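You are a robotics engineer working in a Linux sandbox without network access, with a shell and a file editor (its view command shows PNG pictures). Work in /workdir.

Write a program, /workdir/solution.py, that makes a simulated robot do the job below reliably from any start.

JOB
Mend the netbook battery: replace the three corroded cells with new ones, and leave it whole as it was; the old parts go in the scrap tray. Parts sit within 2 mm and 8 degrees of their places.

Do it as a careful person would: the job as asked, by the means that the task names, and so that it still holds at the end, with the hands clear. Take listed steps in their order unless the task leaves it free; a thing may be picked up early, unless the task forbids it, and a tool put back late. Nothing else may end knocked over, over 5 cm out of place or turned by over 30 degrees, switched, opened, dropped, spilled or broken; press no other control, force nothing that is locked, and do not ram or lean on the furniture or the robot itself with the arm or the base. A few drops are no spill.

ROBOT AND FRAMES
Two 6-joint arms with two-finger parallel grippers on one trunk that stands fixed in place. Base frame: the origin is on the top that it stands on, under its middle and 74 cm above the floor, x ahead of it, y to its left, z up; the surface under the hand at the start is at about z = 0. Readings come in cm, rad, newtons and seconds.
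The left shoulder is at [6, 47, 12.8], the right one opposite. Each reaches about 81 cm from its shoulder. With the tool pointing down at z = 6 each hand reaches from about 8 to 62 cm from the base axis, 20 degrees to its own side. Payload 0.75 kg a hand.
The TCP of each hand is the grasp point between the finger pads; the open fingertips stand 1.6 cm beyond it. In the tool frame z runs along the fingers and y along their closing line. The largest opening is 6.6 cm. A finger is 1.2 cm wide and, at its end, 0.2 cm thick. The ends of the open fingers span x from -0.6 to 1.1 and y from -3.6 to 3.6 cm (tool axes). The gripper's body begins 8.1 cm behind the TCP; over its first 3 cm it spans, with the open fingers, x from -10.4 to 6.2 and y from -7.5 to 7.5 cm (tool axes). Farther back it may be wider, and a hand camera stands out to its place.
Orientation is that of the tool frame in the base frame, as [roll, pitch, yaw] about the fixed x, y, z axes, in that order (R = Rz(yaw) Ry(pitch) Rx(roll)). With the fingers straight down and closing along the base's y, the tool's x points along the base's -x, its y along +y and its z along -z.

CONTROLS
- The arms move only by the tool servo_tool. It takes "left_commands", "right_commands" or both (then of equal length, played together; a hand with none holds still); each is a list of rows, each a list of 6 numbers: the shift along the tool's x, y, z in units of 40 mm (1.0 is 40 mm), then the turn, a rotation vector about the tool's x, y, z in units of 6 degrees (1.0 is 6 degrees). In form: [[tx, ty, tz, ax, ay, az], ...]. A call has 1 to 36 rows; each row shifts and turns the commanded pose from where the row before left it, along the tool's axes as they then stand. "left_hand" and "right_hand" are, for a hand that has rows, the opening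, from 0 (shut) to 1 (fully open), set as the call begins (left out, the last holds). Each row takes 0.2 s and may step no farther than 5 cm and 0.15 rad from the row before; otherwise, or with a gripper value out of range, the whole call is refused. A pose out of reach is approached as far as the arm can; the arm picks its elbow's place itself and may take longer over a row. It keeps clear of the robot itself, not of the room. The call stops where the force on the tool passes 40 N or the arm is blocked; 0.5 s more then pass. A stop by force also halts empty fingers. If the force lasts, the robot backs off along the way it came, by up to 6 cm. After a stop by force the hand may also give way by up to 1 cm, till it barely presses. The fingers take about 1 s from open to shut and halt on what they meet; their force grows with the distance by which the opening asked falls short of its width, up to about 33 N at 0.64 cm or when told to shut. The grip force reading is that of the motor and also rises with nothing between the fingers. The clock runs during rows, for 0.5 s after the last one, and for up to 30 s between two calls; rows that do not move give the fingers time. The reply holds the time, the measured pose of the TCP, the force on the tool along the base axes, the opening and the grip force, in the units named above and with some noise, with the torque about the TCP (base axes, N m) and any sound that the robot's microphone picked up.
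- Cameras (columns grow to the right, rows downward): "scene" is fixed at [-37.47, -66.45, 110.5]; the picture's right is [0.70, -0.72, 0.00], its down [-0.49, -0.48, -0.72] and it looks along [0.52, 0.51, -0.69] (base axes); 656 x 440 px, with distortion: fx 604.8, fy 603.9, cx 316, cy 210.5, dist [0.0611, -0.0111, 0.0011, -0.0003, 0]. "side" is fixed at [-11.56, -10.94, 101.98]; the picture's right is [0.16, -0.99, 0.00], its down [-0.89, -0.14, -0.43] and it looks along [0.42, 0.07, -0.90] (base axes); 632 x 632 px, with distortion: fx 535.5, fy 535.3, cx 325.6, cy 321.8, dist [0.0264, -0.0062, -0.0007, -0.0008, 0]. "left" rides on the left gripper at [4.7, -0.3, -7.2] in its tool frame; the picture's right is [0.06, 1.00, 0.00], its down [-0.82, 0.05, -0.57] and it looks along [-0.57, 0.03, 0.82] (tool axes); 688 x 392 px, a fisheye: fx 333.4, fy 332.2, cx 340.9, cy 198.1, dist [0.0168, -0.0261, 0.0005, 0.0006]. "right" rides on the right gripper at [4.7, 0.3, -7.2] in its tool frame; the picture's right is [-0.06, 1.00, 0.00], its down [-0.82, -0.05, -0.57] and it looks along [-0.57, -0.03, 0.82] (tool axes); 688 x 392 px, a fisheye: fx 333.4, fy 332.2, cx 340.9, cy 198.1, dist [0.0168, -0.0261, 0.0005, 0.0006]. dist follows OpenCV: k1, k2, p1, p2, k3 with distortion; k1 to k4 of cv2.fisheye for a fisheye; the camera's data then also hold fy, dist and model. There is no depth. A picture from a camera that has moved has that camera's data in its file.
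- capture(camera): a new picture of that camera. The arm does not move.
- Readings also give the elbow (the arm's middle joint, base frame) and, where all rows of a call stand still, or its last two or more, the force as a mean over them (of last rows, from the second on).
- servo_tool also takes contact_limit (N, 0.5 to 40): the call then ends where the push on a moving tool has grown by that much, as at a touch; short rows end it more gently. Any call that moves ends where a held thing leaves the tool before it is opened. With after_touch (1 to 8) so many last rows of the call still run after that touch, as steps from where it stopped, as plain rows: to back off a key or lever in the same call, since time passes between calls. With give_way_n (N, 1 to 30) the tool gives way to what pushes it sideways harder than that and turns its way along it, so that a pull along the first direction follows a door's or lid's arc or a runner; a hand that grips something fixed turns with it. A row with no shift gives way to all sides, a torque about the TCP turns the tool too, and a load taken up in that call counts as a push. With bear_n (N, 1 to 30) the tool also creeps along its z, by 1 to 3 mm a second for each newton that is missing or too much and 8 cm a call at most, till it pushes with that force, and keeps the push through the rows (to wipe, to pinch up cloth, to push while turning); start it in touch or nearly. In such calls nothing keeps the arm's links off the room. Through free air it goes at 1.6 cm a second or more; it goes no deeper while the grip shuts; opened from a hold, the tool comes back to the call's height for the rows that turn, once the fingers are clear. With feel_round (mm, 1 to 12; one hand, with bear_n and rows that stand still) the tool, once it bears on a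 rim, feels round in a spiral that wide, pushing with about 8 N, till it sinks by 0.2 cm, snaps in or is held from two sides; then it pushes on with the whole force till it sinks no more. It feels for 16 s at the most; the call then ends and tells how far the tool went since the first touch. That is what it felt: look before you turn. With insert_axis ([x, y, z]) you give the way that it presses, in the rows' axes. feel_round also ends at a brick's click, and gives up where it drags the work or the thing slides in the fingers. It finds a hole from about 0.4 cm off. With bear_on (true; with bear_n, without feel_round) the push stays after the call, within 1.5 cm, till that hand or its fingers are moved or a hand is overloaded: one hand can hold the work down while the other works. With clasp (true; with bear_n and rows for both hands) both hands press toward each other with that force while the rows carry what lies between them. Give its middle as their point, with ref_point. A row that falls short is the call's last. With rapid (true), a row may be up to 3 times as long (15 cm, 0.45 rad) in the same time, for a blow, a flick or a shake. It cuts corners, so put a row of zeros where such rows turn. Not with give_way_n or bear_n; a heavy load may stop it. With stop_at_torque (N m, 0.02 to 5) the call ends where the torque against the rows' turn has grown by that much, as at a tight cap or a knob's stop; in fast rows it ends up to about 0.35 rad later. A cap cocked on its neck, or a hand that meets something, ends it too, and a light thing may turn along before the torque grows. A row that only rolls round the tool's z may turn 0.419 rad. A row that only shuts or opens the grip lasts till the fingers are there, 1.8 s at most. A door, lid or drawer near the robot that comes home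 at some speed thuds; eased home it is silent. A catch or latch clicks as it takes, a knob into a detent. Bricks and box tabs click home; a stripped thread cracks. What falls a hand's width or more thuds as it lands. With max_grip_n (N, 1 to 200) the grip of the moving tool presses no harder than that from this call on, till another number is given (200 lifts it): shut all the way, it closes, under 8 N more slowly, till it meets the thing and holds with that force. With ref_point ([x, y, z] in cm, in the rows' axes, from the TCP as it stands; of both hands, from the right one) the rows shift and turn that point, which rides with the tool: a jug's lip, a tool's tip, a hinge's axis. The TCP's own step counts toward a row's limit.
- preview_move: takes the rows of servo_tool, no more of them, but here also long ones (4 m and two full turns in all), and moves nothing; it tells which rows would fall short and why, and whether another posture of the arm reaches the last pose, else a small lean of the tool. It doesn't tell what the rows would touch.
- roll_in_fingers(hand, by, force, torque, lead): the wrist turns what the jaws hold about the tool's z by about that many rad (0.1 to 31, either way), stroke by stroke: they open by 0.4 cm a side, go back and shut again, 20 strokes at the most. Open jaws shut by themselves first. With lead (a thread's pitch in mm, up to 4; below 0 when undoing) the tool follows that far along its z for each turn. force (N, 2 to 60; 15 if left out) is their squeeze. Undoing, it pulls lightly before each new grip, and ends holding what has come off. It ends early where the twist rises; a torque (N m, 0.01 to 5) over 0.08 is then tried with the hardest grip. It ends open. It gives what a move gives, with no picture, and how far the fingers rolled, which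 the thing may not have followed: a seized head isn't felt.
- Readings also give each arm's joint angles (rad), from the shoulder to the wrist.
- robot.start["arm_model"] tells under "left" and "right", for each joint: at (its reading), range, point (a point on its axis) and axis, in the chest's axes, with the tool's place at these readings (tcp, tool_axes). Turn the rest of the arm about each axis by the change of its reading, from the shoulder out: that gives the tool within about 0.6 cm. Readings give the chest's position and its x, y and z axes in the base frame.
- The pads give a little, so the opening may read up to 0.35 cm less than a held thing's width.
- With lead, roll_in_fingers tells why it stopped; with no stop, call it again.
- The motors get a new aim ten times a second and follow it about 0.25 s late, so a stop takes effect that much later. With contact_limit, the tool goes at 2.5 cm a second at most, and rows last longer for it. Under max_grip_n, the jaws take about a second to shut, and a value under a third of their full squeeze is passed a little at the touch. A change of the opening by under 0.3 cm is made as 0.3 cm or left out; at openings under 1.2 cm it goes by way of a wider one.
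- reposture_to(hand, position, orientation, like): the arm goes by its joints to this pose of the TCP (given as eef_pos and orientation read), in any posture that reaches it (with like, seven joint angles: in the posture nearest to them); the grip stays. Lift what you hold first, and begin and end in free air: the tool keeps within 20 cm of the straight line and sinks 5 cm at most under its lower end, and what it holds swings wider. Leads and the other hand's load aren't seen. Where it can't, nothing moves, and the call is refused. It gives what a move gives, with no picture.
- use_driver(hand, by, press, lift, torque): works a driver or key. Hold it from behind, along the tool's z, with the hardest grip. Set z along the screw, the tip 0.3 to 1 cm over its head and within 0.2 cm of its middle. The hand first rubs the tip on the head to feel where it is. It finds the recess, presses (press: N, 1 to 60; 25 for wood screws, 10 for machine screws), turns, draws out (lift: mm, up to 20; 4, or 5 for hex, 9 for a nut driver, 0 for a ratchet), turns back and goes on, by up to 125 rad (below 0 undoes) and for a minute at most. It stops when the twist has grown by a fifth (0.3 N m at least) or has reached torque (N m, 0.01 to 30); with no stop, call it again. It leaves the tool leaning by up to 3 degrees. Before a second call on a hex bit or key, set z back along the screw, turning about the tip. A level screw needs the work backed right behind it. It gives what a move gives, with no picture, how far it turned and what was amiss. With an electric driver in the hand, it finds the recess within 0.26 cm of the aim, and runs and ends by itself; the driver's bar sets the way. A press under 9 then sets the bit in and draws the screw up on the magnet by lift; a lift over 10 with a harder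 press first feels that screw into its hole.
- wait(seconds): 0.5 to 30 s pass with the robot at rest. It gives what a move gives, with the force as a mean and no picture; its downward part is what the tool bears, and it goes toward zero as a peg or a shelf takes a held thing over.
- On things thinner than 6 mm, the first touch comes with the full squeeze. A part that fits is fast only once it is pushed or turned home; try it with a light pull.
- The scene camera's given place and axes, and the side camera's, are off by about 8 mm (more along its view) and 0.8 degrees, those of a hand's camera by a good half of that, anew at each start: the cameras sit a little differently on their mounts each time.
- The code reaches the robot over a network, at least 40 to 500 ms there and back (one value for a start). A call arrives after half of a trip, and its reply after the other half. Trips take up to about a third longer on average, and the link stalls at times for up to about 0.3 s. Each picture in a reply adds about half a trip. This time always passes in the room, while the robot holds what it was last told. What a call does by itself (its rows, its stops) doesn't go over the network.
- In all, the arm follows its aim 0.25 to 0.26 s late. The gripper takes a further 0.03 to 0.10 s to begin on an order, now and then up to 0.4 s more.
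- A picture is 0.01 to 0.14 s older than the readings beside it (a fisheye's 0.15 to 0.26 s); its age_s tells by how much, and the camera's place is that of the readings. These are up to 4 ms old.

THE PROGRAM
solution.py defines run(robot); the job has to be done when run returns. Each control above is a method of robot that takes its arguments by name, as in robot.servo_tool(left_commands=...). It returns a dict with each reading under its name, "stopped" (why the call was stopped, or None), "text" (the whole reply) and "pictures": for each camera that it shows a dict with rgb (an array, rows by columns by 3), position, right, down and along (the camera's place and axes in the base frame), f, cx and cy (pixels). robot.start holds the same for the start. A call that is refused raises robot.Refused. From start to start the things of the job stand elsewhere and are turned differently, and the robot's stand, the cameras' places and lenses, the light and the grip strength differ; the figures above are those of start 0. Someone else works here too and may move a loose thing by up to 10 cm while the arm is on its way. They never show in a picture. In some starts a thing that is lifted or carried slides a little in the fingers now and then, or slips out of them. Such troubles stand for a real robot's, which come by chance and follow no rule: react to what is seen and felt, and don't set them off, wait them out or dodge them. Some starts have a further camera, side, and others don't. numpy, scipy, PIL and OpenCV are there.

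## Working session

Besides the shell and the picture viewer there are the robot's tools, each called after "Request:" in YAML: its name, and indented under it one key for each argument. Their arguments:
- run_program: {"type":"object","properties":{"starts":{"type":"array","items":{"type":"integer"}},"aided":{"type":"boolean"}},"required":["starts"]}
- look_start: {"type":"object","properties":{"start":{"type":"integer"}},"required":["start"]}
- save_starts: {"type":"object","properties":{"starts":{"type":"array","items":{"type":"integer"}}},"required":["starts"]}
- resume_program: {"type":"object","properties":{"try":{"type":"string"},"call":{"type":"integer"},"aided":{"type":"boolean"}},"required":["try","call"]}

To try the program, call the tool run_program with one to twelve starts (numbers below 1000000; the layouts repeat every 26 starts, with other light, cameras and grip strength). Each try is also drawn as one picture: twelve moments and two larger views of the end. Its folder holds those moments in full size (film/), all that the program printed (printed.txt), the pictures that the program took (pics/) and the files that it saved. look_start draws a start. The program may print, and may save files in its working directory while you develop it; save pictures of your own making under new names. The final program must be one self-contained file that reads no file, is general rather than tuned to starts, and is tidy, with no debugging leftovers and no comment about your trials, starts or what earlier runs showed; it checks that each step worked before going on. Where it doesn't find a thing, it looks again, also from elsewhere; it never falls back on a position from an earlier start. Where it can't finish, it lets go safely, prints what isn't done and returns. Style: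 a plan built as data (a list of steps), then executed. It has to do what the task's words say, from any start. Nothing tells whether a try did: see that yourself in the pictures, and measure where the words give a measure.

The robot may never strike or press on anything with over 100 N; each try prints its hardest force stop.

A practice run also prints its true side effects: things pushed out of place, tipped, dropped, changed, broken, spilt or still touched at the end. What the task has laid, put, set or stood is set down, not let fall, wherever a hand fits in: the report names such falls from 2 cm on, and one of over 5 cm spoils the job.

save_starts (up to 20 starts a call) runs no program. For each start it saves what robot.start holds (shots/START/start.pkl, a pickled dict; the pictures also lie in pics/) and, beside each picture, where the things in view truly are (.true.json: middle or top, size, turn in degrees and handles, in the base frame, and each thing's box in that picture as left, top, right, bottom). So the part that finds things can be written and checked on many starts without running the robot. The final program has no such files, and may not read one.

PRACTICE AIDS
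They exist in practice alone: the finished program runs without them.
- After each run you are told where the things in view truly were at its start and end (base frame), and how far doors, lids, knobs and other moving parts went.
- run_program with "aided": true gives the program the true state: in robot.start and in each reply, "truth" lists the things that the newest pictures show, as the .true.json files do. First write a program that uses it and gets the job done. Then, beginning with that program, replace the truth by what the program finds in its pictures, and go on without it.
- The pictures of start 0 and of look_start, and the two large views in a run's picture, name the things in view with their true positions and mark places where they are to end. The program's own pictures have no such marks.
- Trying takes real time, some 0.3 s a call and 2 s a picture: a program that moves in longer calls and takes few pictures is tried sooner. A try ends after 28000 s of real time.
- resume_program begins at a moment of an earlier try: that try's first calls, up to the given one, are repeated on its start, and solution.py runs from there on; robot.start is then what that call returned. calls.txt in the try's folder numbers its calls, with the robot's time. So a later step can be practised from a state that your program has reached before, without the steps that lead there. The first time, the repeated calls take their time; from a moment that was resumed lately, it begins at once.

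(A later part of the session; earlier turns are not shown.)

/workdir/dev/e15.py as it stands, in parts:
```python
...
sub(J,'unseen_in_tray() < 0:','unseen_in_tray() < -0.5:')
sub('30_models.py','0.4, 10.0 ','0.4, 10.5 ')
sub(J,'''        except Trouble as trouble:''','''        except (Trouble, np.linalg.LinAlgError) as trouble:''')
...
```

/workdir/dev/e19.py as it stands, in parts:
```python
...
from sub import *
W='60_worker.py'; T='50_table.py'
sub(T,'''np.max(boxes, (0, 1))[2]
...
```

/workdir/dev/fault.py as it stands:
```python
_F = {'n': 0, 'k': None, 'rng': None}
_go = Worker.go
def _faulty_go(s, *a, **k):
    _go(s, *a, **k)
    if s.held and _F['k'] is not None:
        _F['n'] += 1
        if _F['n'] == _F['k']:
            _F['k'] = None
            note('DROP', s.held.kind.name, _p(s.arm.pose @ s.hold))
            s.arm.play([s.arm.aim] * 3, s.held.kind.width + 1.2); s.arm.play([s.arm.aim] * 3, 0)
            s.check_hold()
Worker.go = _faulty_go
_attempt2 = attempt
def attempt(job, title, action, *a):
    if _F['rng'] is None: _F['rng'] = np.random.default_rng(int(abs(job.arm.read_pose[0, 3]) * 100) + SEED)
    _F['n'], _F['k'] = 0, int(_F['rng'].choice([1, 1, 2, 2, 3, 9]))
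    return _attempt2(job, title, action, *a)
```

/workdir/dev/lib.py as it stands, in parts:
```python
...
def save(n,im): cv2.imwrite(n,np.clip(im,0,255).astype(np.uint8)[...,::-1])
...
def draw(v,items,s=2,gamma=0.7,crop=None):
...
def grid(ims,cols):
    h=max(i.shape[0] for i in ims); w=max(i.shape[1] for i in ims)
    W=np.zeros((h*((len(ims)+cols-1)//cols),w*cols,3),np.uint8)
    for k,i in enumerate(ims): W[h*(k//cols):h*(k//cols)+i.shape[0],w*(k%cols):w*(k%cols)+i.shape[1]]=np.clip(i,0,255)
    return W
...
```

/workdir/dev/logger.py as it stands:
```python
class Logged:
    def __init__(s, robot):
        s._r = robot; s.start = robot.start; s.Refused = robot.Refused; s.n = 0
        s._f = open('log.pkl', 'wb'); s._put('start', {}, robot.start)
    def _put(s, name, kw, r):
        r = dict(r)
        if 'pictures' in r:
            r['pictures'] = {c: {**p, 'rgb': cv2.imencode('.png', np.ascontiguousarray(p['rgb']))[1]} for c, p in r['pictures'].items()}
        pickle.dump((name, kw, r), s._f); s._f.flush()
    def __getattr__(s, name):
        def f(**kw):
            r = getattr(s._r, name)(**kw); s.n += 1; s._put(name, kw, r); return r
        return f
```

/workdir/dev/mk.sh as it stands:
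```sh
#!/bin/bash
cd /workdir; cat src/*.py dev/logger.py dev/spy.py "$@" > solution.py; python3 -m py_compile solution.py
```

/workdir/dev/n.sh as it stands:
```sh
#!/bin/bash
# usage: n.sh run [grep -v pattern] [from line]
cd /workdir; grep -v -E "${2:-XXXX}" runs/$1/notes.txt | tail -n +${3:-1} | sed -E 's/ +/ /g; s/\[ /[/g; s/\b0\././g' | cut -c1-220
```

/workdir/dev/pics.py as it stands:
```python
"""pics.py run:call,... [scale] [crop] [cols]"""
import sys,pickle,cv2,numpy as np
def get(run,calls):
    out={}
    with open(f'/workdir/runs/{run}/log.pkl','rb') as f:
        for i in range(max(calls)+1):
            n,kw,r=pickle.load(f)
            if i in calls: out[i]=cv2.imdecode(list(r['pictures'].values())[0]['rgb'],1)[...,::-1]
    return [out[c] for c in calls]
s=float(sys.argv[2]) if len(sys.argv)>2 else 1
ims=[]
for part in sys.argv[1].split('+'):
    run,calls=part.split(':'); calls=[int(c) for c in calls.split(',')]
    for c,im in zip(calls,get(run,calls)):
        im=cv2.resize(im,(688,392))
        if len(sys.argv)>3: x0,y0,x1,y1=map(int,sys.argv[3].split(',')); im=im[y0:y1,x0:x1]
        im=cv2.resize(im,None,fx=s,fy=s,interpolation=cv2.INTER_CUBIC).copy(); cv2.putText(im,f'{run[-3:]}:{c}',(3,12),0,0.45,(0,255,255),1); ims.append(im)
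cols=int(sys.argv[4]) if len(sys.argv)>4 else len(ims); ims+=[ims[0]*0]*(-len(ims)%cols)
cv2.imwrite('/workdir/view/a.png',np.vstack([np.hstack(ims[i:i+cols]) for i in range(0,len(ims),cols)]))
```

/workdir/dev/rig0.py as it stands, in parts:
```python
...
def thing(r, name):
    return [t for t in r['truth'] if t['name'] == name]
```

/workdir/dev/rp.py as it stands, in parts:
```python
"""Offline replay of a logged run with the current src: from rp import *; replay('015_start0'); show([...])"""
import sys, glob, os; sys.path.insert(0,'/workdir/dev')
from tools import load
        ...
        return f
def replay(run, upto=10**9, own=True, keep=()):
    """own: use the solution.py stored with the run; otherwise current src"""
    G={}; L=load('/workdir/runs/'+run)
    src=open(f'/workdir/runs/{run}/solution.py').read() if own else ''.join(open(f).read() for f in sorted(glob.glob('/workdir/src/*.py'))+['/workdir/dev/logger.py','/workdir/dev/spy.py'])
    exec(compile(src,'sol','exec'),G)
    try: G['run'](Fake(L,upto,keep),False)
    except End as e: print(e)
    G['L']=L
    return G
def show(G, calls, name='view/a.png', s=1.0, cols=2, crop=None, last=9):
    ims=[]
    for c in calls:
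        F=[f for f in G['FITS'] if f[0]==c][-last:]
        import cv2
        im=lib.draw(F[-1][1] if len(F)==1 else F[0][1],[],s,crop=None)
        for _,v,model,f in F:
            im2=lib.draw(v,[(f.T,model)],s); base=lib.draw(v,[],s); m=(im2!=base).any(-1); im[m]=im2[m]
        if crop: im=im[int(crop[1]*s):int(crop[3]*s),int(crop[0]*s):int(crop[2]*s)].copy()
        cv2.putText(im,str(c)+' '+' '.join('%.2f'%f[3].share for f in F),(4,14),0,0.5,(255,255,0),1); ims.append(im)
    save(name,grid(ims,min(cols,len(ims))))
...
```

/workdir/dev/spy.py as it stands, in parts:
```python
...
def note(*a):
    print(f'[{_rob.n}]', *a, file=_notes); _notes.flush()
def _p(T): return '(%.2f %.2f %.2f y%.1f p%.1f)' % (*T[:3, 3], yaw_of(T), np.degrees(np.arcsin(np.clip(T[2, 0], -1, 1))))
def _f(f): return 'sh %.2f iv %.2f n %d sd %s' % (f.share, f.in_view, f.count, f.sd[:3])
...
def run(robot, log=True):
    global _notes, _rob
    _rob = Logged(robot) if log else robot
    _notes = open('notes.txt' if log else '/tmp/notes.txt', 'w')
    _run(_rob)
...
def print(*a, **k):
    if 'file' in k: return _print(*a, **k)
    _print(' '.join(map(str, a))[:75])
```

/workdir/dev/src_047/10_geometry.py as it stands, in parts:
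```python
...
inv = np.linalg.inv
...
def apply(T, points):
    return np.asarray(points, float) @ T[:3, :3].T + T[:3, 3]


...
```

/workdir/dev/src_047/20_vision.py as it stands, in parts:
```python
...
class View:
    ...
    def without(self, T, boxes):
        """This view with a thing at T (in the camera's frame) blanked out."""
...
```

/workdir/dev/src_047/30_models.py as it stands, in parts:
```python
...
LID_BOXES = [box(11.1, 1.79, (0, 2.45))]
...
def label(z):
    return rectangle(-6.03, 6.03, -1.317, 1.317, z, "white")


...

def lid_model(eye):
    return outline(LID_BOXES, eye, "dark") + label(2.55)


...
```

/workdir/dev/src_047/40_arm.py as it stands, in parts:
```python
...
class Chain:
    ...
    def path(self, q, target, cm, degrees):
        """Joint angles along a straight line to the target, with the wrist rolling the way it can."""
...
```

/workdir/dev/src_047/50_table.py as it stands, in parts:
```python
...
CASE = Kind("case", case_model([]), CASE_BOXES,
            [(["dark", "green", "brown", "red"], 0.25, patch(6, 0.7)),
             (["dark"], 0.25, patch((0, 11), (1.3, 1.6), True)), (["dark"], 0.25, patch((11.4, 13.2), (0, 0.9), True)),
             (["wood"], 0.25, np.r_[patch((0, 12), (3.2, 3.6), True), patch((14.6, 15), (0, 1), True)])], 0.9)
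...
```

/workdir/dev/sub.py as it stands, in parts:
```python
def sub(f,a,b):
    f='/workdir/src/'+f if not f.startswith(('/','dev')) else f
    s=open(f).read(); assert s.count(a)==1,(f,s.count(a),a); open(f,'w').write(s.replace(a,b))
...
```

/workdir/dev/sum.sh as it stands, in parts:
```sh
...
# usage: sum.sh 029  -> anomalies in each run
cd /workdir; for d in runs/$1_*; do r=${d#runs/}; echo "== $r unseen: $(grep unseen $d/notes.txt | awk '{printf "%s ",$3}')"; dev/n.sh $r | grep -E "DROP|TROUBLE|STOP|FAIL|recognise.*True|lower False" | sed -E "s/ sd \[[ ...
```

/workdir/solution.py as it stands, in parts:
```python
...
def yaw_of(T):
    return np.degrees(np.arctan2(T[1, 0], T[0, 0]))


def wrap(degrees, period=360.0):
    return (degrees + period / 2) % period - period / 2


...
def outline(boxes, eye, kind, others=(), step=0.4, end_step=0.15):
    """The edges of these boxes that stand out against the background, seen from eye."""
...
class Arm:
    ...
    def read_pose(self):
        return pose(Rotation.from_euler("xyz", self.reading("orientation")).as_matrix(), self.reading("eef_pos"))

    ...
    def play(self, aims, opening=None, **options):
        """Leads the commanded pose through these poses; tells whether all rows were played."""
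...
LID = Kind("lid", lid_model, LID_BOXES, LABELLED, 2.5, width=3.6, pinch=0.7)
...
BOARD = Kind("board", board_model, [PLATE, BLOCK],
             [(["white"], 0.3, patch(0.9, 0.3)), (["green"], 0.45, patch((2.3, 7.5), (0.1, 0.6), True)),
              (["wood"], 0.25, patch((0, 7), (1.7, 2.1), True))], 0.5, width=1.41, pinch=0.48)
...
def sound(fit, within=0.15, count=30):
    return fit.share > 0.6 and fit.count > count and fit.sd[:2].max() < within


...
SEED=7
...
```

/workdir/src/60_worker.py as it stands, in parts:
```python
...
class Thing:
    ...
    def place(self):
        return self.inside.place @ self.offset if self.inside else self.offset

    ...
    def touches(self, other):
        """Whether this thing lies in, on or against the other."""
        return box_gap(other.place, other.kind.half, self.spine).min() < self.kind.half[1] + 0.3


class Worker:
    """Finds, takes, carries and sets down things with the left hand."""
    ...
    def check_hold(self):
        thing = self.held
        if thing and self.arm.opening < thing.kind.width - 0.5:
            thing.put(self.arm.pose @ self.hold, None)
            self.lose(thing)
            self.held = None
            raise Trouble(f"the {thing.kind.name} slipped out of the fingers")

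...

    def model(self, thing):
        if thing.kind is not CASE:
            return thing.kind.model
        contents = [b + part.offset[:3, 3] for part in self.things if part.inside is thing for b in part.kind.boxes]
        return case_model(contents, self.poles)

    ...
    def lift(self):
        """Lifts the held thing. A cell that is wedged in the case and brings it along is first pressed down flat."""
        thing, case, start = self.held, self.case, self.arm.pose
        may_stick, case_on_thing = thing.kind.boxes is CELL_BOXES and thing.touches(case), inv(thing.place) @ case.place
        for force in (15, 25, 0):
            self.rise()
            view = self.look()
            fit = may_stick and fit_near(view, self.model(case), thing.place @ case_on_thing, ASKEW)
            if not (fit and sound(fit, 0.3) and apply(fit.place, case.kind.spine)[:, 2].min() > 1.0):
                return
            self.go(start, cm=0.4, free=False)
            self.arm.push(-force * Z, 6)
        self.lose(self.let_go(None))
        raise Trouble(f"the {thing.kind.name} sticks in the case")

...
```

```bash
cd /workdir; cat >> dev/spy.py <<'EOF'
_lift = Worker.lift
def _spy_lift(s):
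    global fit_near
    real = fit_near
    def noted(view, model, place, sd, *a):
        f = real(view, model, place, sd, *a); note('  hangs?', 'low end %.2f' % apply(f.place, CASE.spine)[:, 2].min(), 'prior %.2f' % place[2, 3], _f(f)); return f
    fit_near = noted
    try: _lift(s)
    finally: fit_near = real
Worker.lift = _spy_lift
EOF
python3 - <<'EOF'
import re
s=open('/workdir/dev/rp.py').read()
s=s.replace("def replay(run, upto=10**9, own=True, keep=()):","def replay(run, upto=10**9, own=True, keep=(), extra=''):").replace("exec(compile(src,'sol','exec'),G)","exec(compile(src+extra,'sol','exec'),G)")
open('/workdir/dev/rp.py','w').write(s)
EOF
cat > dev/t43.py <<'EOF'
import sys; sys.path.insert(0,'/workdir/dev')
from rp import *
ex='\nSEED=7\n'+open('/workdir/dev/fault.py').read()
for run,upto in (('048_start204',166),('048_start222',254),('048_start211',260),('048_start207',80)):
    G=replay(run,upto,own=False,extra=ex)
    print(run); L=open('/tmp/notes.txt').read().splitlines()
    for l in L:
        if 'hangs' in l or ('207' in run and ' lid ' in l): print(l[:170])
EOF
time python3 dev/t43.py 2>&1 | grep -v "slipped out of the fingers$"
```

```text
put corroded cell 1 in the scrap tray: the corroded cell slipped out of the
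put corroded cell 2 in the scrap tray: the corroded cell slipped out of the
diverged at 164: servo_tool vs capture
048_start204
[120]   hangs? low end 2.06 prior 3.12 sh 0.52 iv 0.24 n 23 sd [0.5  0.08 0.4 ]
[141]   hangs? low end -0.25 prior 3.87 sh 0.10 iv 0.33 n 16 sd [0.39 0.06 0.37]
put corroded cell 2 in the scrap tray: the corroded cell slipped out of the
diverged at 243: servo_tool vs capture
048_start222
[120]   hangs? low end 2.03 prior 3.04 sh 0.53 iv 0.22 n 21 sd [0.5  0.07 0.4 ]
[169]   hangs? low end 2.96 prior 4.20 sh 0.39 iv 0.20 n 14 sd [0.5  0.07 0.4 ]
[195]   hangs? low end 3.78 prior 4.36 sh 0.06 iv 0.25 n 11 sd [0.37 0.08 0.38]
put corroded cell 2 in the scrap tray: the corroded cell slipped out of the
diverged at 134: servo_tool vs capture
048_start211
[97]   hangs? low end 0.13 prior 3.20 sh 0.69 iv 0.18 n 22 sd [0.5  0.06 0.38]
log ends
048_start207
[23] STEP take the lid off t 40
[55] DROP lid (29.82 17.56 3.73 y-89.4 p0.9)
[57] TROUBLE the lid slipped out of the fingers ['take_lid_off:1566', '_faulty_go:1921', 'check_hold:1084']
[64]   recognise lid True (29.98 17.13 2.77 y-89.1 p4.5)
[64] STEP take the lid off t 122
[66]   refit lid FAIL (29.98 17.13 2.77 y-89.1 p4.5) sh 0.32 iv 0.81 n 187 sd [0.07 0.02 0.02] d [ 0.15 -0.18 -0.54 -0.28  3.62 -1.79]
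[68]   recognise lid False (29.98 17.13 2.77 y-89.1 p4.5)
[70]   recognise lid False (29.98 17.13 2.77 y-89.1 p4.5)
[72]   recognise lid True (30.07 16.98 3.19 y-89.2 p2.6)
[74]   refit lid FAIL (30.07 16.98 3.19 y-89.2 p2.6) sh 0.36 iv 0.81 n 190 sd [0.08 0.02 0.02] d [ 0.06 -0.42 -0.85 -0.84  1.91 -0.86]
[76]   recognise lid True (30.02 17.07 2.84 y-88.9 p4.7)
[78]   refit lid FAIL (30.02 17.07 2.84 y-88.9 p4.7) sh 0.34 iv 0.81 n 189 sd [0.07 0.02 0.02] d [ 0.09 -0.25 -0.57 -0.36  3.75 -2.04]
[80]   recognise lid True (30.00 17.10 2.80 y-89.0 p4.5)
real	0m43.863s
user	1m5.602s
sys	0m2.981s
```

```bash
cd /workdir; cat > dev/t44.py <<'EOF'
import sys; sys.path.insert(0,'/workdir/dev')
from rp import *
import numpy as np, lib
ims=[]
for run,c0,c1 in (('048_start204',162,164),('048_start222',250,252),('048_start211',0,0)):
    if not c0: continue
    G=replay(run,c0); j=G['_job']; inv=np.linalg.inv
    case=j.case.place.copy(); th=j.held; rel=inv(th.place)@case
    G=replay(run,c1,keep=[c1]); j=G['_job']; th=j.held
    v=[f for f in G['FITS'] if f[0]==c1][-1][1].without(inv(j.arm.mount)@j.hold,th.kind.boxes)
    f=G['fit_near'](v,j.model(j.case),th.place@rel,G['ASKEW'])
    print(run,G['_f'](f),G['_p'](f.place),G['_p'](th.place@rel))
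    ims.append(lib.draw(v,[(f.T,j.model(j.case))],1.0)[:,100:588])
G=replay('048_start207',74,keep=[64,66,72,74]); j=G['_job']
P=G['flat'](30,17.1,-89,2.8)
for c in (64,66,72,74):
    v=[f for f in G['FITS'] if f[0]==c][-1][1]
    m=lambda eye:G['label'](2.55)
    f=G['fit_near'](v,m,P,G['spread'](1.5,(15,4,4)),(1.6,1.0,2.8,5))
    for _ in range(2): f=G['fit_near'](v,m,f.place,G['spread'](1.5,(15,4,4)))
    print(c,G['_f'](f),np.degrees(f.sd[3:]),G['_p'](f.place),'roll %.1f'%np.degrees(np.arcsin(f.place[2,1])))
    if c in (64,66): ims.append(lib.draw(v,[(f.T,G['lid_model'])],1.0)[:,100:588])
lib.save('view/a.png',lib.grid(ims,4))
EOF
python3 dev/t44.py 2>&1 | grep -v "slipped out of\|log ends"
```

```text
048_start204 sh 0.97 iv 0.25 n 43 sd [0.32 0.04 0.07] (30.35 16.82 3.31 y-88.3 p-0.2) (30.41 16.77 3.16 y-88.0 p0.6)
048_start222 sh 0.97 iv 0.38 n 99 sd [0.08 0.01 0.03] (34.45 16.05 3.53 y-92.1 p0.9) (34.43 16.22 3.72 y-92.0 p-1.8)
64 sh 1.00 iv 1.00 n 116 sd [0.14 0.16 0.25] [1.93 1.37 0.52] (29.60 17.67 1.46 y-89.4 p0.0) roll 18.1
66 sh 0.25 iv 1.00 n 88 sd [0.09 0.21 0.12] [4.59 1.01 0.18] (28.87 19.24 0.21 y-89.2 p-0.4) roll 1.9
72 sh 1.00 iv 0.70 n 81 sd [0.29 0.45 0.65] [4.12 2.61 1.15] (29.74 17.50 1.85 y-89.3 p-0.6) roll 20.4
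74 sh 1.00 iv 0.70 n 81 sd [0.29 0.45 0.65] [4.12 2.61 1.15] (29.74 17.50 1.85 y-89.3 p-0.6) roll 20.4
```

View /workdir/view/a.png

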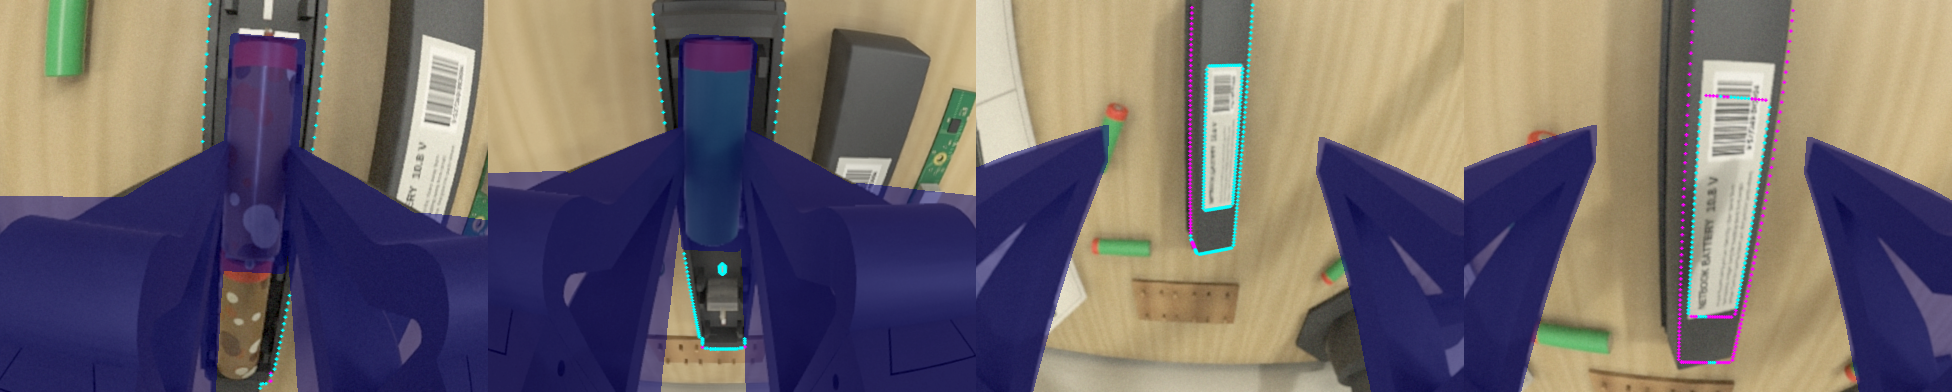

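```bash
cd /workdir; cat > dev/ed.py <<'EOF'
import sys; sys.path.insert(0,'/workdir/dev')
from sub import *
W='60_worker.py'
sub(W,'''            if not (fit and sound(fit, 0.3) and apply(fit.place, case.kind.spine)[:, 2].min() > 1.0):''',
'''            if not (fit and fit.share > 0.8 and fit.count > 20 and apply(fit.place, CASE.spine)[:, 2].min() > 0.8):''')
sub(W,'''    def model(self, thing):
        if thing.kind is not CASE:''','''    def model(self, thing):
        if thing.kind is LID and thing.touches(self.case):
            return lid_label  # the lid's dark outline would merge with the case's
        if thing.kind is not CASE:''')
sub('30_models.py','''def lid_model(eye):
    return outline(LID_BOXES, eye, "dark") + label(2.55)
''','''def lid_label(_eye):
    return label(2.55)


def lid_model(eye):
    return outline(LID_BOXES, eye, "dark") + lid_label(eye)
''')
EOF
python3 dev/ed.py
cat > dev/t43.py <<'EOF'
import sys; sys.path.insert(0,'/workdir/dev')
from rp import *
ex='\nSEED=7\n'+open('/workdir/dev/fault.py').read()
for run,upto in (('048_start207',80),('048_start204',75)):
    G=replay(run,upto,own=False,extra=ex)
    print(run); L=open('/tmp/notes.txt').read().splitlines()
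    for l in L:
        if ' lid ' in l: print(l[:170])
    print('roll',np.degrees(np.arcsin(G['_job'].lid.place[2,1])))
EOF
sed -i '2a import numpy as np' dev/t43.py; python3 dev/t43.py 2>&1 | grep -v "slipped out of the fingers$"
cat > dev/fault2.py <<'EOF'
# drops each thing once, right over its seat
_F = {'armed': False, 'rng': None}
_go = Worker.go
def _faulty_go(s, *a, **k):
    _go(s, *a, **k)
    if s.held and _F['armed']:
        T = inv(s.case.place) @ s.arm.pose @ s.hold
        if abs(T[1, 3]) < 0.7 and abs(T[0, 3]) < 8 and T[2, 3] > 2.9 and abs(wrap(yaw_of(T), 180)) < 6:
            if s.held.kind is BOARD or _F['rng'].random() < 0.15: return
            _F['armed'] = False
            note('DROP', s.held.kind.name, _p(s.arm.pose @ s.hold))
            s.arm.play([s.arm.aim] * 3, s.held.kind.width + 1.2); s.arm.play([s.arm.aim] * 3, 0)
            s.check_hold()
Worker.go = _faulty_go
_attempt2 = attempt
def attempt(job, title, action, *a):
    if _F['rng'] is None: _F['rng'] = np.random.default_rng(int(abs(job.arm.read_pose[0, 3]) * 100) + SEED)
    _F['armed'] = True
    return _attempt2(job, title, action, *a)
EOF
sed -i 's/_spy_lift(s):/_spy_lift(s):/' dev/spy.py; sed -i 's/grep -E "DROP|/grep -E "hangs.*sh (0?\\.[89]|1)|DROP|/' dev/sum.sh
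dev/mk.sh; (echo; echo SEED=1; cat dev/fault2.py) >> solution.py; python3 -c "import ast;ast.parse(open('solution.py').read())"
```

```text
diverged at 70: servo_tool vs capture
048_start207
[23] STEP take the lid off t 40
[55] DROP lid (29.82 17.56 3.73 y-89.4 p0.9)
[57] TROUBLE the lid slipped out of the fingers ['take_lid_off:1572', '_faulty_go:1927', 'check_hold:1088']
[64]   recognise lid True (29.05 18.24 0.31 y-89.5 p-6.1)
[64] STEP take the lid off t 122
[66]   refit lid OK (29.54 17.89 1.11 y-89.4 p-2.2) sh 1.00 iv 1.00 n 116 sd [0.05 0.1  0.1 ] d [ 0.27  0.57  0.77  9.54 -3.81  0.86]
[68]   refit lid OK (29.53 17.79 1.22 y-89.3 p-1.1) sh 1.00 iv 1.00 n 116 sd [0.12 0.14 0.21] d [ 0.1   0.02  0.12  1.13 -1.02  0.34]
roll 16.762157070032142
diverged at 75: servo_tool vs capture
048_start204
[23] STEP take the lid off t 41
[56] DROP lid (29.90 17.82 4.00 y-89.5 p0.1)
[58] TROUBLE the lid slipped out of the fingers ['take_lid_off:1572', '_faulty_go:1927', 'check_hold:1088']
[65]   recognise lid True (30.56 17.75 1.49 y-87.5 p2.9)
[65] STEP take the lid off t 129
[67]   refit lid OK (30.52 17.78 1.45 y-87.4 p2.7) sh 1.00 iv 1.00 n 116 sd [0.03 0.06 0.04] d [-0.03 -0.04 -0.03 -0.85  0.16  0.06]
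[69]   refit lid OK (30.52 17.79 1.46 y-87.5 p2.7) sh 1.00 iv 1.00 n 116 sd [0.02 0.01 0.02] d [-0.01  0.01  0.01  0.01  0.01 -0.01]
roll 0.05358539537123213
```

Request:
run_program:
  starts: [204,222,207,211,214,219]

```text
start 204: the program ran to its end; ended at 216 s after 127 calls; force stops 0; side effects: none; picture: runs/049_start204/film.png
truly, at the start (base frame, cm): green cell middle [45.6, 36.5, 0.9], turned -81.0 degrees; green cell middle [20.6, 41.4, 0.9], turned -119.0 degrees; green cell middle [39.6, 12.2, 0.9], turned -90.0 degrees; battery lid middle [30.6, 18.0, 2.2], turned -90.0 degrees; scrap tray top [24.6, -7.5, 0.4], turned -114.0 degrees; cell rest middle [32.6, 41.5, 0.7], turned -90.0 degrees; battery case middle [30.6, 18.0, 1.4], turned -90.0 degrees
truly, at the end (base frame, cm): protection board middle [31.7, 17.2, 2.6], turned -86.0 degrees; green cell middle [45.6, 36.5, 0.9], turned -81.0 degrees; green cell middle [20.6, 41.4, 0.9], turned -119.0 degrees; green cell middle [39.6, 12.2, 0.9], turned -90.0 degrees; battery lid middle [25.2, 17.3, 1.3], turned -77.0 degrees; corroded cell middle [31.3, 24.0, 1.2], turned -86.0 degrees; corroded cell middle [31.8, 17.2, 1.1], turned -86.0 degrees; corroded cell middle [32.3, 10.3, 1.1], turned -86.0 degrees; scrap tray top [24.9, -7.4, 0.4], turned -113.0 degrees; cell rest middle [32.6, 41.5, 0.7], turned -90.0 degrees; battery case middle [31.8, 17.1, 1.4], turned -86.0 degrees; scrap tray middle [24.9, -7.4, 1.2], turned -113.0 degrees; battery leaflet middle [58.0, 9.4, 13.3], turned -81.0 degrees
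take the lid off: the lid slipped out of the fingers
take the lid off: the lid is not to be found
take the lid off: the lid is not to be found
take the lid off: the lid is not to be found
Not done: take the lid off; lift the board out; put corroded cell 1 in the

start 222: the program ran to its end; ended at 802 s after 481 calls; force stops 0; side effects: none; picture: runs/049_start222/film.png
truly, at the start (base frame, cm): green cell middle [23.7, 37.1, 0.9], turned -159.0 degrees; green cell middle [46.3, 10.9, 0.9], turned 86.0 degrees; green cell middle [42.5, 25.0, 0.9], turned 42.0 degrees; battery lid middle [35.6, 18.0, 2.2], turned -90.0 degrees; scrap tray top [42.4, -9.4, 0.4], turned -76.0 degrees; battery case middle [35.6, 18.0, 1.4], turned -90.0 degrees; cell rest middle [37.6, 41.5, 0.7], turned -90.0 degrees; scrap tray middle [42.4, -9.4, 1.2], turned -76.0 degrees
truly, at the end (base frame, cm): green cell middle [35.2, 24.5, 1.2], turned -90.0 degrees; green cell middle [35.4, 10.7, 1.2], turned -89.0 degrees; green cell middle [35.2, 17.6, 1.2], turned -90.0 degrees; battery lid middle [35.3, 17.6, 2.2], turned -89.0 degrees; corroded cell middle [43.6, -9.1, 1.3], turned -83.0 degrees; corroded cell middle [45.9, -7.4, 1.3], turned -71.0 degrees; corroded cell middle [39.4, -9.3, 1.3], turned -73.0 degrees; scrap tray top [42.8, -9.1, 0.4], turned -74.0 degrees; cell rest middle [37.6, 41.5, 0.7], turned -90.0 degrees; battery case middle [35.3, 17.6, 1.4], turned -89.0 degrees; scrap tray middle [42.8, -9.1, 1.2], turned -74.0 degrees; battery leaflet middle [66.3, 20.8, 13.3], turned -90.0 degrees
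take the lid off: the lid slipped out of the fingers
put corroded cell 1 in the scrap tray: the corroded cell slipped out of the
put corroded cell 2 in the scrap tray: the corroded cell slipped out of the
put corroded cell 3 in the scrap tray: the corroded cell slipped out of the
lay new cell 1 in, red end to plus: the new cell slipped out of the fingers
put the lid on: the lid slipped out of the fingers
The battery is mended.

start 207: the program ran to its end; ended at 746 s after 484 calls; force stops 0; side effects: none; picture: runs/049_start207/film.png
truly, at the start (base frame, cm): green cell middle [14.2, 33.2, 0.9], turned 59.0 degrees; green cell middle [39.3, 19.0, 0.9], turned -114.0 degrees; green cell middle [39.4, 31.6, 0.9], turned 1.0 degrees; battery lid middle [30.6, 18.0, 2.2], turned -90.0 degrees; scrap tray top [35.4, -11.0, 0.4], turned -130.0 degrees; scrap tray middle [35.4, -11.0, 1.2], turned -130.0 degrees; battery case middle [30.6, 18.0, 1.4], turned -90.0 degrees; cell rest middle [32.6, 41.5, 0.7], turned -90.0 degrees; battery leaflet middle [56.5, 21.1, 13.3], turned -87.0 degrees
truly, at the end (base frame, cm): green cell middle [31.2, 25.2, 1.2], turned -89.0 degrees; green cell middle [31.4, 11.3, 1.1], turned -89.0 degrees; green cell middle [31.4, 18.2, 1.2], turned -89.0 degrees; battery lid middle [31.3, 18.2, 2.2], turned -89.0 degrees; corroded cell middle [36.3, -11.0, 1.3], turned -128.0 degrees; corroded cell middle [38.6, -13.0, 1.3], turned -129.0 degrees; corroded cell middle [32.2, -8.8, 1.3], turned -117.0 degrees; scrap tray top [35.5, -10.6, 0.4], turned -129.0 degrees; cell rest middle [32.6, 41.5, 0.7], turned -90.0 degrees; battery case middle [31.3, 18.2, 1.4], turned -89.0 degrees; scrap tray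 middle [35.5, -10.6, 1.2], turned -129.0 degrees; battery leaflet middle [56.5, 21.1, 13.3], turned -87.0 degrees
take the lid off: the lid slipped out of the fingers
put corroded cell 1 in the scrap tray: the corroded cell slipped out of the
put corroded cell 2 in the scrap tray: the corroded cell slipped out of the
put corroded cell 3 in the scrap tray: the corroded cell slipped out of the
lay new cell 1 in, red end to plus: the new cell slipped out of the fingers
lay new cell 3 in, red end to plus: the new cell slipped out of the fingers
put the lid on: the lid slipped out of the fingers
The battery is mended.

start 211: the program ran to its end; ended at 678 s after 468 calls; force stops 0; side effects: none; picture: runs/049_start211/film.png
truly, at the start (base frame, cm): green cell middle [46.9, 29.2, 0.9], turned -38.0 degrees; green cell middle [41.7, 18.3, 0.9], turned 72.0 degrees; green cell middle [45.9, 39.7, 0.9], turned -109.0 degrees; battery lid middle [35.6, 23.0, 2.2], turned -90.0 degrees; scrap tray top [28.4, -4.4, 0.4], turned -110.0 degrees; cell rest middle [37.6, 46.5, 0.7], turned -90.0 degrees; battery case middle [35.6, 23.0, 1.4], turned -90.0 degrees; battery leaflet middle [63.6, 22.0, 13.3], turned -83.0 degrees
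truly, at the end (base frame, cm): green cell middle [35.5, 23.2, 1.2], turned -90.0 degrees; green cell middle [35.5, 16.3, 1.2], turned -90.0 degrees; green cell middle [35.5, 30.1, 1.2], turned -91.0 degrees; battery lid middle [35.5, 23.2, 2.2], turned -90.0 degrees; corroded cell middle [28.7, -4.6, 1.3], turned -110.0 degrees; corroded cell middle [31.9, -5.7, 1.3], turned -110.0 degrees; corroded cell middle [25.4, -3.4, 1.3], turned -109.0 degrees; scrap tray top [28.5, -4.5, 0.4], turned -110.0 degrees; battery case middle [35.5, 23.2, 1.4], turned -90.0 degrees; cell rest middle [37.6, 46.5, 0.7], turned -90.0 degrees; scrap tray middle [28.5, -4.5, 1.2], turned -110.0 degrees; battery leaflet middle [63.6, 22.0, 13.3], turned -83.0 degrees
take the lid off: the lid slipped out of the fingers
put corroded cell 1 in the scrap tray: the corroded cell slipped out of the
put corroded cell 2 in the scrap tray: the corroded cell slipped out of the
lay new cell 1 in, red end to plus: the new cell slipped out of the fingers
lay new cell 2 in, red end to plus: the new cell slipped out of the fingers
lay new cell 3 in, red end to plus: the new cell slipped out of the fingers
put the lid on: the lid slipped out of the fingers
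The battery is mended.

start 214: the program ran to its end; ended at 790 s after 470 calls; force stops 0; side effects: none; picture: runs/049_start214/film.png
truly, at the start (base frame, cm): green cell middle [38.3, 28.7, 0.9], turned 94.0 degrees; green cell middle [19.1, 25.5, 0.9], turned -96.0 degrees; green cell middle [9.6, 32.4, 0.9], turned -112.0 degrees; battery lid middle [30.6, 18.0, 2.2], turned -90.0 degrees; scrap tray top [19.0, 3.5, 0.4], turned -96.0 degrees; cell rest middle [32.6, 41.5, 0.7], turned -90.0 degrees; battery case middle [30.6, 18.0, 1.4], turned -90.0 degrees; battery leaflet middle [53.1, 6.0, 13.3], turned -85.0 degrees
truly, at the end (base frame, cm): green cell middle [29.8, 18.4, 1.2], turned -89.0 degrees; green cell middle [29.9, 11.5, 1.2], turned -89.0 degrees; green cell middle [29.7, 25.3, 1.2], turned -89.0 degrees; battery lid middle [29.8, 18.4, 2.2], turned -89.0 degrees; corroded cell middle [19.4, 3.5, 1.3], turned 84.0 degrees; corroded cell middle [23.4, 3.2, 1.3], turned 85.0 degrees; corroded cell middle [16.1, 3.8, 1.3], turned 84.0 degrees; scrap tray top [19.0, 3.5, 0.4], turned -96.0 degrees; battery case middle [29.8, 18.4, 1.4], turned -89.0 degrees; cell rest middle [32.6, 41.5, 0.7], turned -90.0 degrees; scrap tray middle [19.0, 3.5, 1.2], turned -96.0 degrees; battery leaflet middle [53.1, 6.0, 13.3], turned -85.0 degrees
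take the lid off: the lid slipped out of the fingers
put corroded cell 1 in the scrap tray: the corroded cell slipped out of the
put corroded cell 2 in the scrap tray: the corroded cell slipped out of the
put corroded cell 3 in the scrap tray: the corroded cell slipped out of the
lay new cell 2 in, red end to plus: the new cell slipped out of the fingers
lay new cell 3 in, red end to plus: the new cell slipped out of the fingers
put the lid on: the lid slipped out of the fingers
The battery is mended.

start 219: the program ran to its end; ended at 711 s after 464 calls; force stops 0; side effects: none; picture: runs/049_start219/film.png
truly, at the start (base frame, cm): green cell middle [46.9, 15.6, 0.9], turned -61.0 degrees; green cell middle [22.9, 22.3, 0.9], turned 57.0 degrees; green cell middle [58.6, 43.3, 0.9], turned -10.0 degrees; battery lid middle [35.6, 18.0, 2.2], turned -90.0 degrees; scrap tray top [31.8, -7.3, 0.4], turned -114.0 degrees; scrap tray middle [31.8, -7.3, 1.2], turned -114.0 degrees; battery case middle [35.6, 18.0, 1.4], turned -90.0 degrees; cell rest middle [37.6, 41.5, 0.7], turned -90.0 degrees; battery leaflet middle [64.3, 12.0, 13.3], turned -98.0 degrees
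truly, at the end (base frame, cm): green cell middle [35.2, 11.0, 1.2], turned -90.0 degrees; green cell middle [35.1, 17.9, 1.2], turned -89.0 degrees; green cell middle [35.1, 24.7, 1.1], turned -89.0 degrees; battery lid middle [35.1, 17.8, 2.2], turned -89.0 degrees; corroded cell middle [32.4, -7.7, 1.3], turned -113.0 degrees; corroded cell middle [35.1, -8.8, 1.3], turned -112.0 degrees; corroded cell middle [28.9, -6.3, 1.3], turned -113.0 degrees; scrap tray top [31.8, -7.4, 0.4], turned -114.0 degrees; cell rest middle [37.6, 41.5, 0.7], turned -90.0 degrees; battery case middle [35.1, 17.8, 1.4], turned -89.0 degrees; scrap tray middle [31.8, -7.4, 1.2], turned -114.0 degrees
take the lid off: the lid slipped out of the fingers
put corroded cell 1 in the scrap tray: the corroded cell slipped out of the
put corroded cell 2 in the scrap tray: the corroded cell slipped out of the
put corroded cell 3 in the scrap tray: the corroded cell slipped out of the
lay new cell 1 in, red end to plus: the new cell slipped out of the fingers
lay new cell 3 in, red end to plus: the new cell slipped out of the fingers
put the lid on: the lid slipped out of the fingers
The battery is mended.
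```

```bash
cd /workdir; grep -h "hangs" runs/049*/notes.txt | awk '{print $8, $10, $14, $5}' | sort -k2 -r | head -14; for r in runs/049*; do echo $r; grep -E "recognise.*True|TROUBLE" $r/notes.txt | grep -v "slipped" | cut -c1-90 | head -9; done; python3 dev/pics.py 049_start204:$(grep "recognise lid" runs/049_start204/notes.txt | head -3 | sed -E 's/^\[([0-9]+)\].*/\1/' | paste -sd,) 1.0 100,0,588,392 3
```

```text
sh iv sd 4.15
sh iv sd 3.96
sh iv sd 3.93
sh iv sd 3.89
sh iv sd 3.80
sh iv sd 3.80
sh iv sd 3.78
sh iv sd 3.73
sh iv sd 3.58
sh iv sd 3.48
sh iv sd 2.94
sh iv sd 2.85
sh iv sd 2.84
sh iv sd 2.80
runs/049_start204
[86] TROUBLE the lid is not to be found ['recover:1775', 'find:1249']
[106] TROUBLE the lid is not to be found ['recover:1775', 'find:1249']
[126] TROUBLE the lid is not to be found ['recover:1775', 'find:1249']
runs/049_start207
[66]   recognise lid True (30.29 17.48 1.24 y-89.4 p0.9)
[125]   recognise corroded cell True (30.56 11.06 1.95 y-89.4 p-6.7)
[168]   recognise corroded cell True (30.59 18.05 2.01 y-89.0 p-5.4)
[214]   recognise corroded cell True (30.58 25.00 0.94 y-88.8 p0.0)
[267]   recognise new cell True (30.87 11.24 0.94 y-89.4 p0.0)
[355]   recognise new cell True (30.61 25.00 0.95 y-89.0 p0.0)
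[442]   recognise lid True (30.87 17.93 1.27 y-88.8 p1.0)
runs/049_start211
[65]   recognise lid True (34.63 23.27 0.99 y-88.9 p0.2)
[121]   recognise corroded cell True (34.85 16.61 0.92 y-88.9 p0.0)
[165]   recognise corroded cell True (34.62 23.30 1.79 y-88.5 p-0.4)
[240]   recognise new cell True (34.74 16.54 0.90 y-89.0 p0.0)
[289]   recognise new cell True (34.39 23.86 0.92 y-92.4 p0.0)
[340]   recognise new cell True (34.43 30.49 0.94 y-88.9 p0.0)
[423]   recognise lid True (34.58 23.38 1.05 y-89.3 p0.4)
runs/049_start214
[66]   recognise lid True (32.11 19.09 0.93 y-87.5 p0.2)
[124]   recognise corroded cell True (32.16 12.56 0.91 y-88.1 p0.0)
[167]   recognise corroded cell True (31.72 19.40 1.84 y-88.5 p-1.6)
[211]   recognise corroded cell True (31.28 26.57 0.91 y-87.8 p0.0)
[293]   recognise new cell True (31.46 19.55 0.94 y-87.9 p0.0)
[343]   recognise new cell True (31.13 26.53 0.93 y-87.5 p0.0)
[426]   recognise lid True (31.42 19.75 0.93 y-87.2 p-0.3)
runs/049_start219
[64]   recognise lid True (35.20 17.11 1.07 y-90.3 p0.2)
[122]   recognise corroded cell True (34.75 10.40 0.91 y-91.1 p0.0)
[167]   recognise corroded cell True (34.92 17.11 1.97 y-90.7 p-2.0)
[210]   recognise corroded cell True (35.03 24.27 0.93 y-90.0 p0.0)
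[264]   recognise new cell True (34.86 10.48 0.93 y-90.0 p0.0)
[341]   recognise new cell True (34.90 24.24 0.95 y-90.0 p0.0)
[425]   recognise lid True (34.74 17.11 1.07 y-90.0 p0.1)
runs/049_start222
[63]   recognise lid True (34.94 17.32 1.24 y-89.1 p1.4)
[125]   recognise corroded cell True (34.59 9.80 0.93 y-90.2 p0.0)
[170]   recognise corroded cell True (34.63 16.73 1.91 y-90.1 p-4.6)
[217]   recognise corroded cell True (34.59 23.69 0.92 y-91.3 p0.0)
[255]   recognise new cell True (41.13 5.06 0.87 y48.1 p0.0)
[276]   recognise new cell True (34.06 9.45 0.91 y-98.4 p0.0)
[282]   recognise new cell True (34.04 9.53 1.32 y-98.3 p13.2)
[431]   recognise lid True (34.45 16.70 1.00 y-90.3 p-0.0)
```

View /workdir/view/a.png

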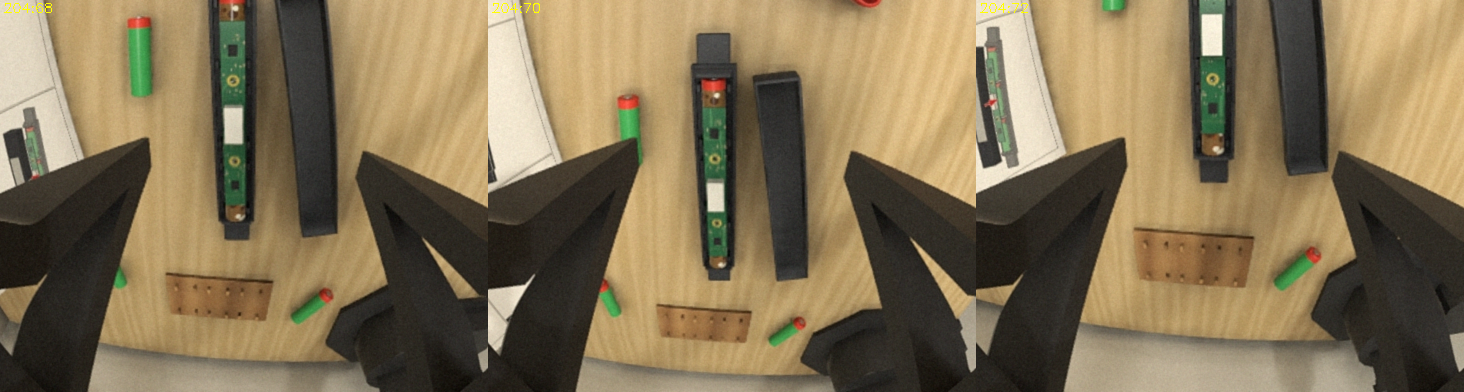

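```bash
cd /workdir; grep -H "hangs" runs/049*/notes.txt | sed -E 's/runs\/049_start//; s/\/notes.txt//' | awk '{print $1, "low",$5, "sh",$9, "n",$13}' | sort -k5 -r | head -12; dev/n.sh 049_start222 | sed -n '/^\[26[5-9]\]/,/^\[300\]/p' | cut -c1-130 | head -30
```

```text
207:[137] low 0.15 sh 1.00 n 61
219:[113] low 0.21 sh 0.69 n 29
219:[133] low 0.22 sh 0.68 n 22
207:[181] low 0.51 sh 0.67 n 48
214:[179] low 0.46 sh 0.66 n 49
214:[135] low 2.84 sh 0.65 n 20
211:[133] low 2.65 sh 0.53 n 16
211:[177] low 1.75 sh 0.48 n 22
222:[183] low 0.95 sh 0.47 n 39
219:[158] low 2.30 sh 0.47 n 17
219:[178] low 1.62 sh 0.41 n 20
211:[353] low 4.15 sh 0.38 n 23
[265] grip (0,) 1.68
[267] hold new cell w 1.68 sh .89 iv .74 n 73 sd [.01 .01 .03] d [-.01 .01 .17 . -1.63 -.04]
[269] hold new cell w 1.68 sh .89 iv .74 n 73 sd [.02 .01 .03] d [.01 . .01 . -.04 -.05]
[269] refit case OK (34.45 16.61 .00 y-90.0 p0.0) sh .99 iv .45 n 132 sd [.02 .01 .04] d [.02 .02 . . -. . ]
[270] DROP new cell (34.22 9.88 4.53 y-90.2 p0.4)
[272] TROUBLE the new cell slipped out of the fingers ['fit_cell:1697', 'seat:1405', 'travel:1146', '_faulty_go:1929', 'check_hold
[272] RECOVER
[273] grip (.37,) .39
[276] recognise new cell True (34.06 9.45 .91 y-98.4 p0.0)
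[276] STEP lay new cell 1 in, red end to plus t 477
[278] refit case OK (34.44 16.63 .03 y-90.0 p0.0) sh .78 iv .90 n 221 sd [.03 .01 .04] d [-.02 -.01 .03 .01 -.02 .01]
[280] refit new cell FAIL (34.06 9.45 .91 y-98.4 p0.0) sh .53 iv 1.00 n 63 sd [.03 .01 .08] d [.04 -.03 .1 . .01 -1.54]
[282] recognise new cell True (34.04 9.53 1.32 y-98.3 p13.2)
[284] refit new cell OK (34.09 9.32 1.92 y-98.4 p16.8) sh .89 iv 1.00 n 100 sd [.03 .01 .07] d [.33 .08 .55 . -3.65 -.14]
[287] settle l z 3.26 [.09 -.06 .05 .04]
[288] refit new cell OK (34.05 9.33 1.95 y-98.3 p16.8) sh 1.00 iv 1.00 n 104 sd [.01 .01 .03] d [.01 -.04 .03 -. .01 .1 ]
[289] settle l z 3.10 [.07 -.02 -.1 .1 ]
[291] grip (2.05,) 2.07
[293] grip (0,) 1.68
[295] hold new cell w 1.68 sh .89 iv .76 n 75 sd [.02 .01 .04] d [-.03 . .04 . -.17 -.13]
[295] hangs? low end 3.48 prior 3.89 sh .25 iv .25 n 37 sd [.22 .05 .26]
[297] hold new cell w 1.68 sh .89 iv .75 n 74 sd [.02 .01 .04] d [. . . -. -.16 -.06]
[297] refit case OK (34.41 16.64 .03 y-90.2 p0.0) sh .98 iv .44 n 127 sd [.01 .01 .04] d [-.01 -.02 .03 -. .02 -.18]
[301] settle l z 4.02 [. .12 -.04 -.18]
[302] hold new cell w 1.68 sh .89 iv .76 n 75 sd [.02 .01 .04] d [.01 -.01 .03 -. -.11 .06]
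[302] refit case OK (34.41 16.62 .06 y-90.2 p0.0) sh .98 iv .57 n 161 sd [.01 .01 .03] d [.01 . .03 . -.05 .02]
[303] settle l z 3.82 [.1 -.1 .04 .1 ]
[307] lineup [-.04 .04 -.29 .94 .34 .17]
[308] sink dz .27 [-.12 .13 .03 .93 .35 .15] [-.8 -.7 3.6]
[310] hold new cell w 1.68 sh .72 iv .76 n 69 sd [.04 .01 .06] d [-.01 . -.01 . -.05 .02]
```

```bash
cd /workdir; sed -n '149,151p' runs/048_start204/calls.txt | cut -c1-100; cat dev/logger.py; grep -n "def load" -A14 dev/tools.py
cat > dev/resume.py <<'EOF'
import sys; sys.path.insert(0, '/workdir/dev')
from tools import load as _load
class Switch:
    def __init__(s, robot): s.robot = robot; s.L = _load('/workdir/runs/' + RUN); s.k = 0; s.start = s.L[0][2]; s.Refused = robot.Refused
    def __getattr__(s, name):
        def f(**kw):
            if s.k < CALL:
                s.k += 1; assert s.L[s.k][0] == name, s.k; return s.L[s.k][2]
            return getattr(s.robot, name)(**kw)
        return f
_run3 = run
def run(robot): _run3(Switch(robot))
EOF
dev/mk.sh; (echo; echo SEED=7; cat dev/fault.py; echo "RUN, CALL = '048_start204', 150"; cat dev/resume.py) >> solution.py
```

```text
149 256.4 s servo_tool
150 256.9 s capture
151 259.1 s servo_tool
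class Logged:
    def __init__(s, robot):
        s._r = robot; s.start = robot.start; s.Refused = robot.Refused; s.n = 0
        s._f = open('log.pkl', 'wb'); s._put('start', {}, robot.start)
    def _put(s, name, kw, r):
        r = dict(r)
        if 'pictures' in r:
            r['pictures'] = {c: {**p, 'rgb': cv2.imencode('.png', np.ascontiguousarray(p['rgb']))[1]} for c, p in r['pictures'].items()}
        pickle.dump((name, kw, r), s._f); s._f.flush()
    def __getattr__(s, name):
        def f(**kw):
            r = getattr(s._r, name)(**kw); s.n += 1; s._put(name, kw, r); return r
        return f
4:def load(run):
5-    out=[]
6-    with open(f'{run}/log.pkl','rb') as f:
7-        while True:
8-            try: n,kw,r=pickle.load(f)
9-            except EOFError: break
10-            for c,p in r.get('pictures',{}).items(): p['rgb']=cv2.imdecode(p['rgb'],1)
11-            out.append((n,kw,r))
12-    return out
13-def rpy(o): return Rot.from_euler('xyz', o).as_matrix()
14-class Kin:
15-    def __init__(s, start, side):
16-        m=start['arm_model'][side]; k=[0,1,3,4,5,6]; s.k=k
17-        c=np.array(start['chest position'])
18-        s.at=np.array(m['at'])[k]; s.pt=np.array(m['point'])[k]+c
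```

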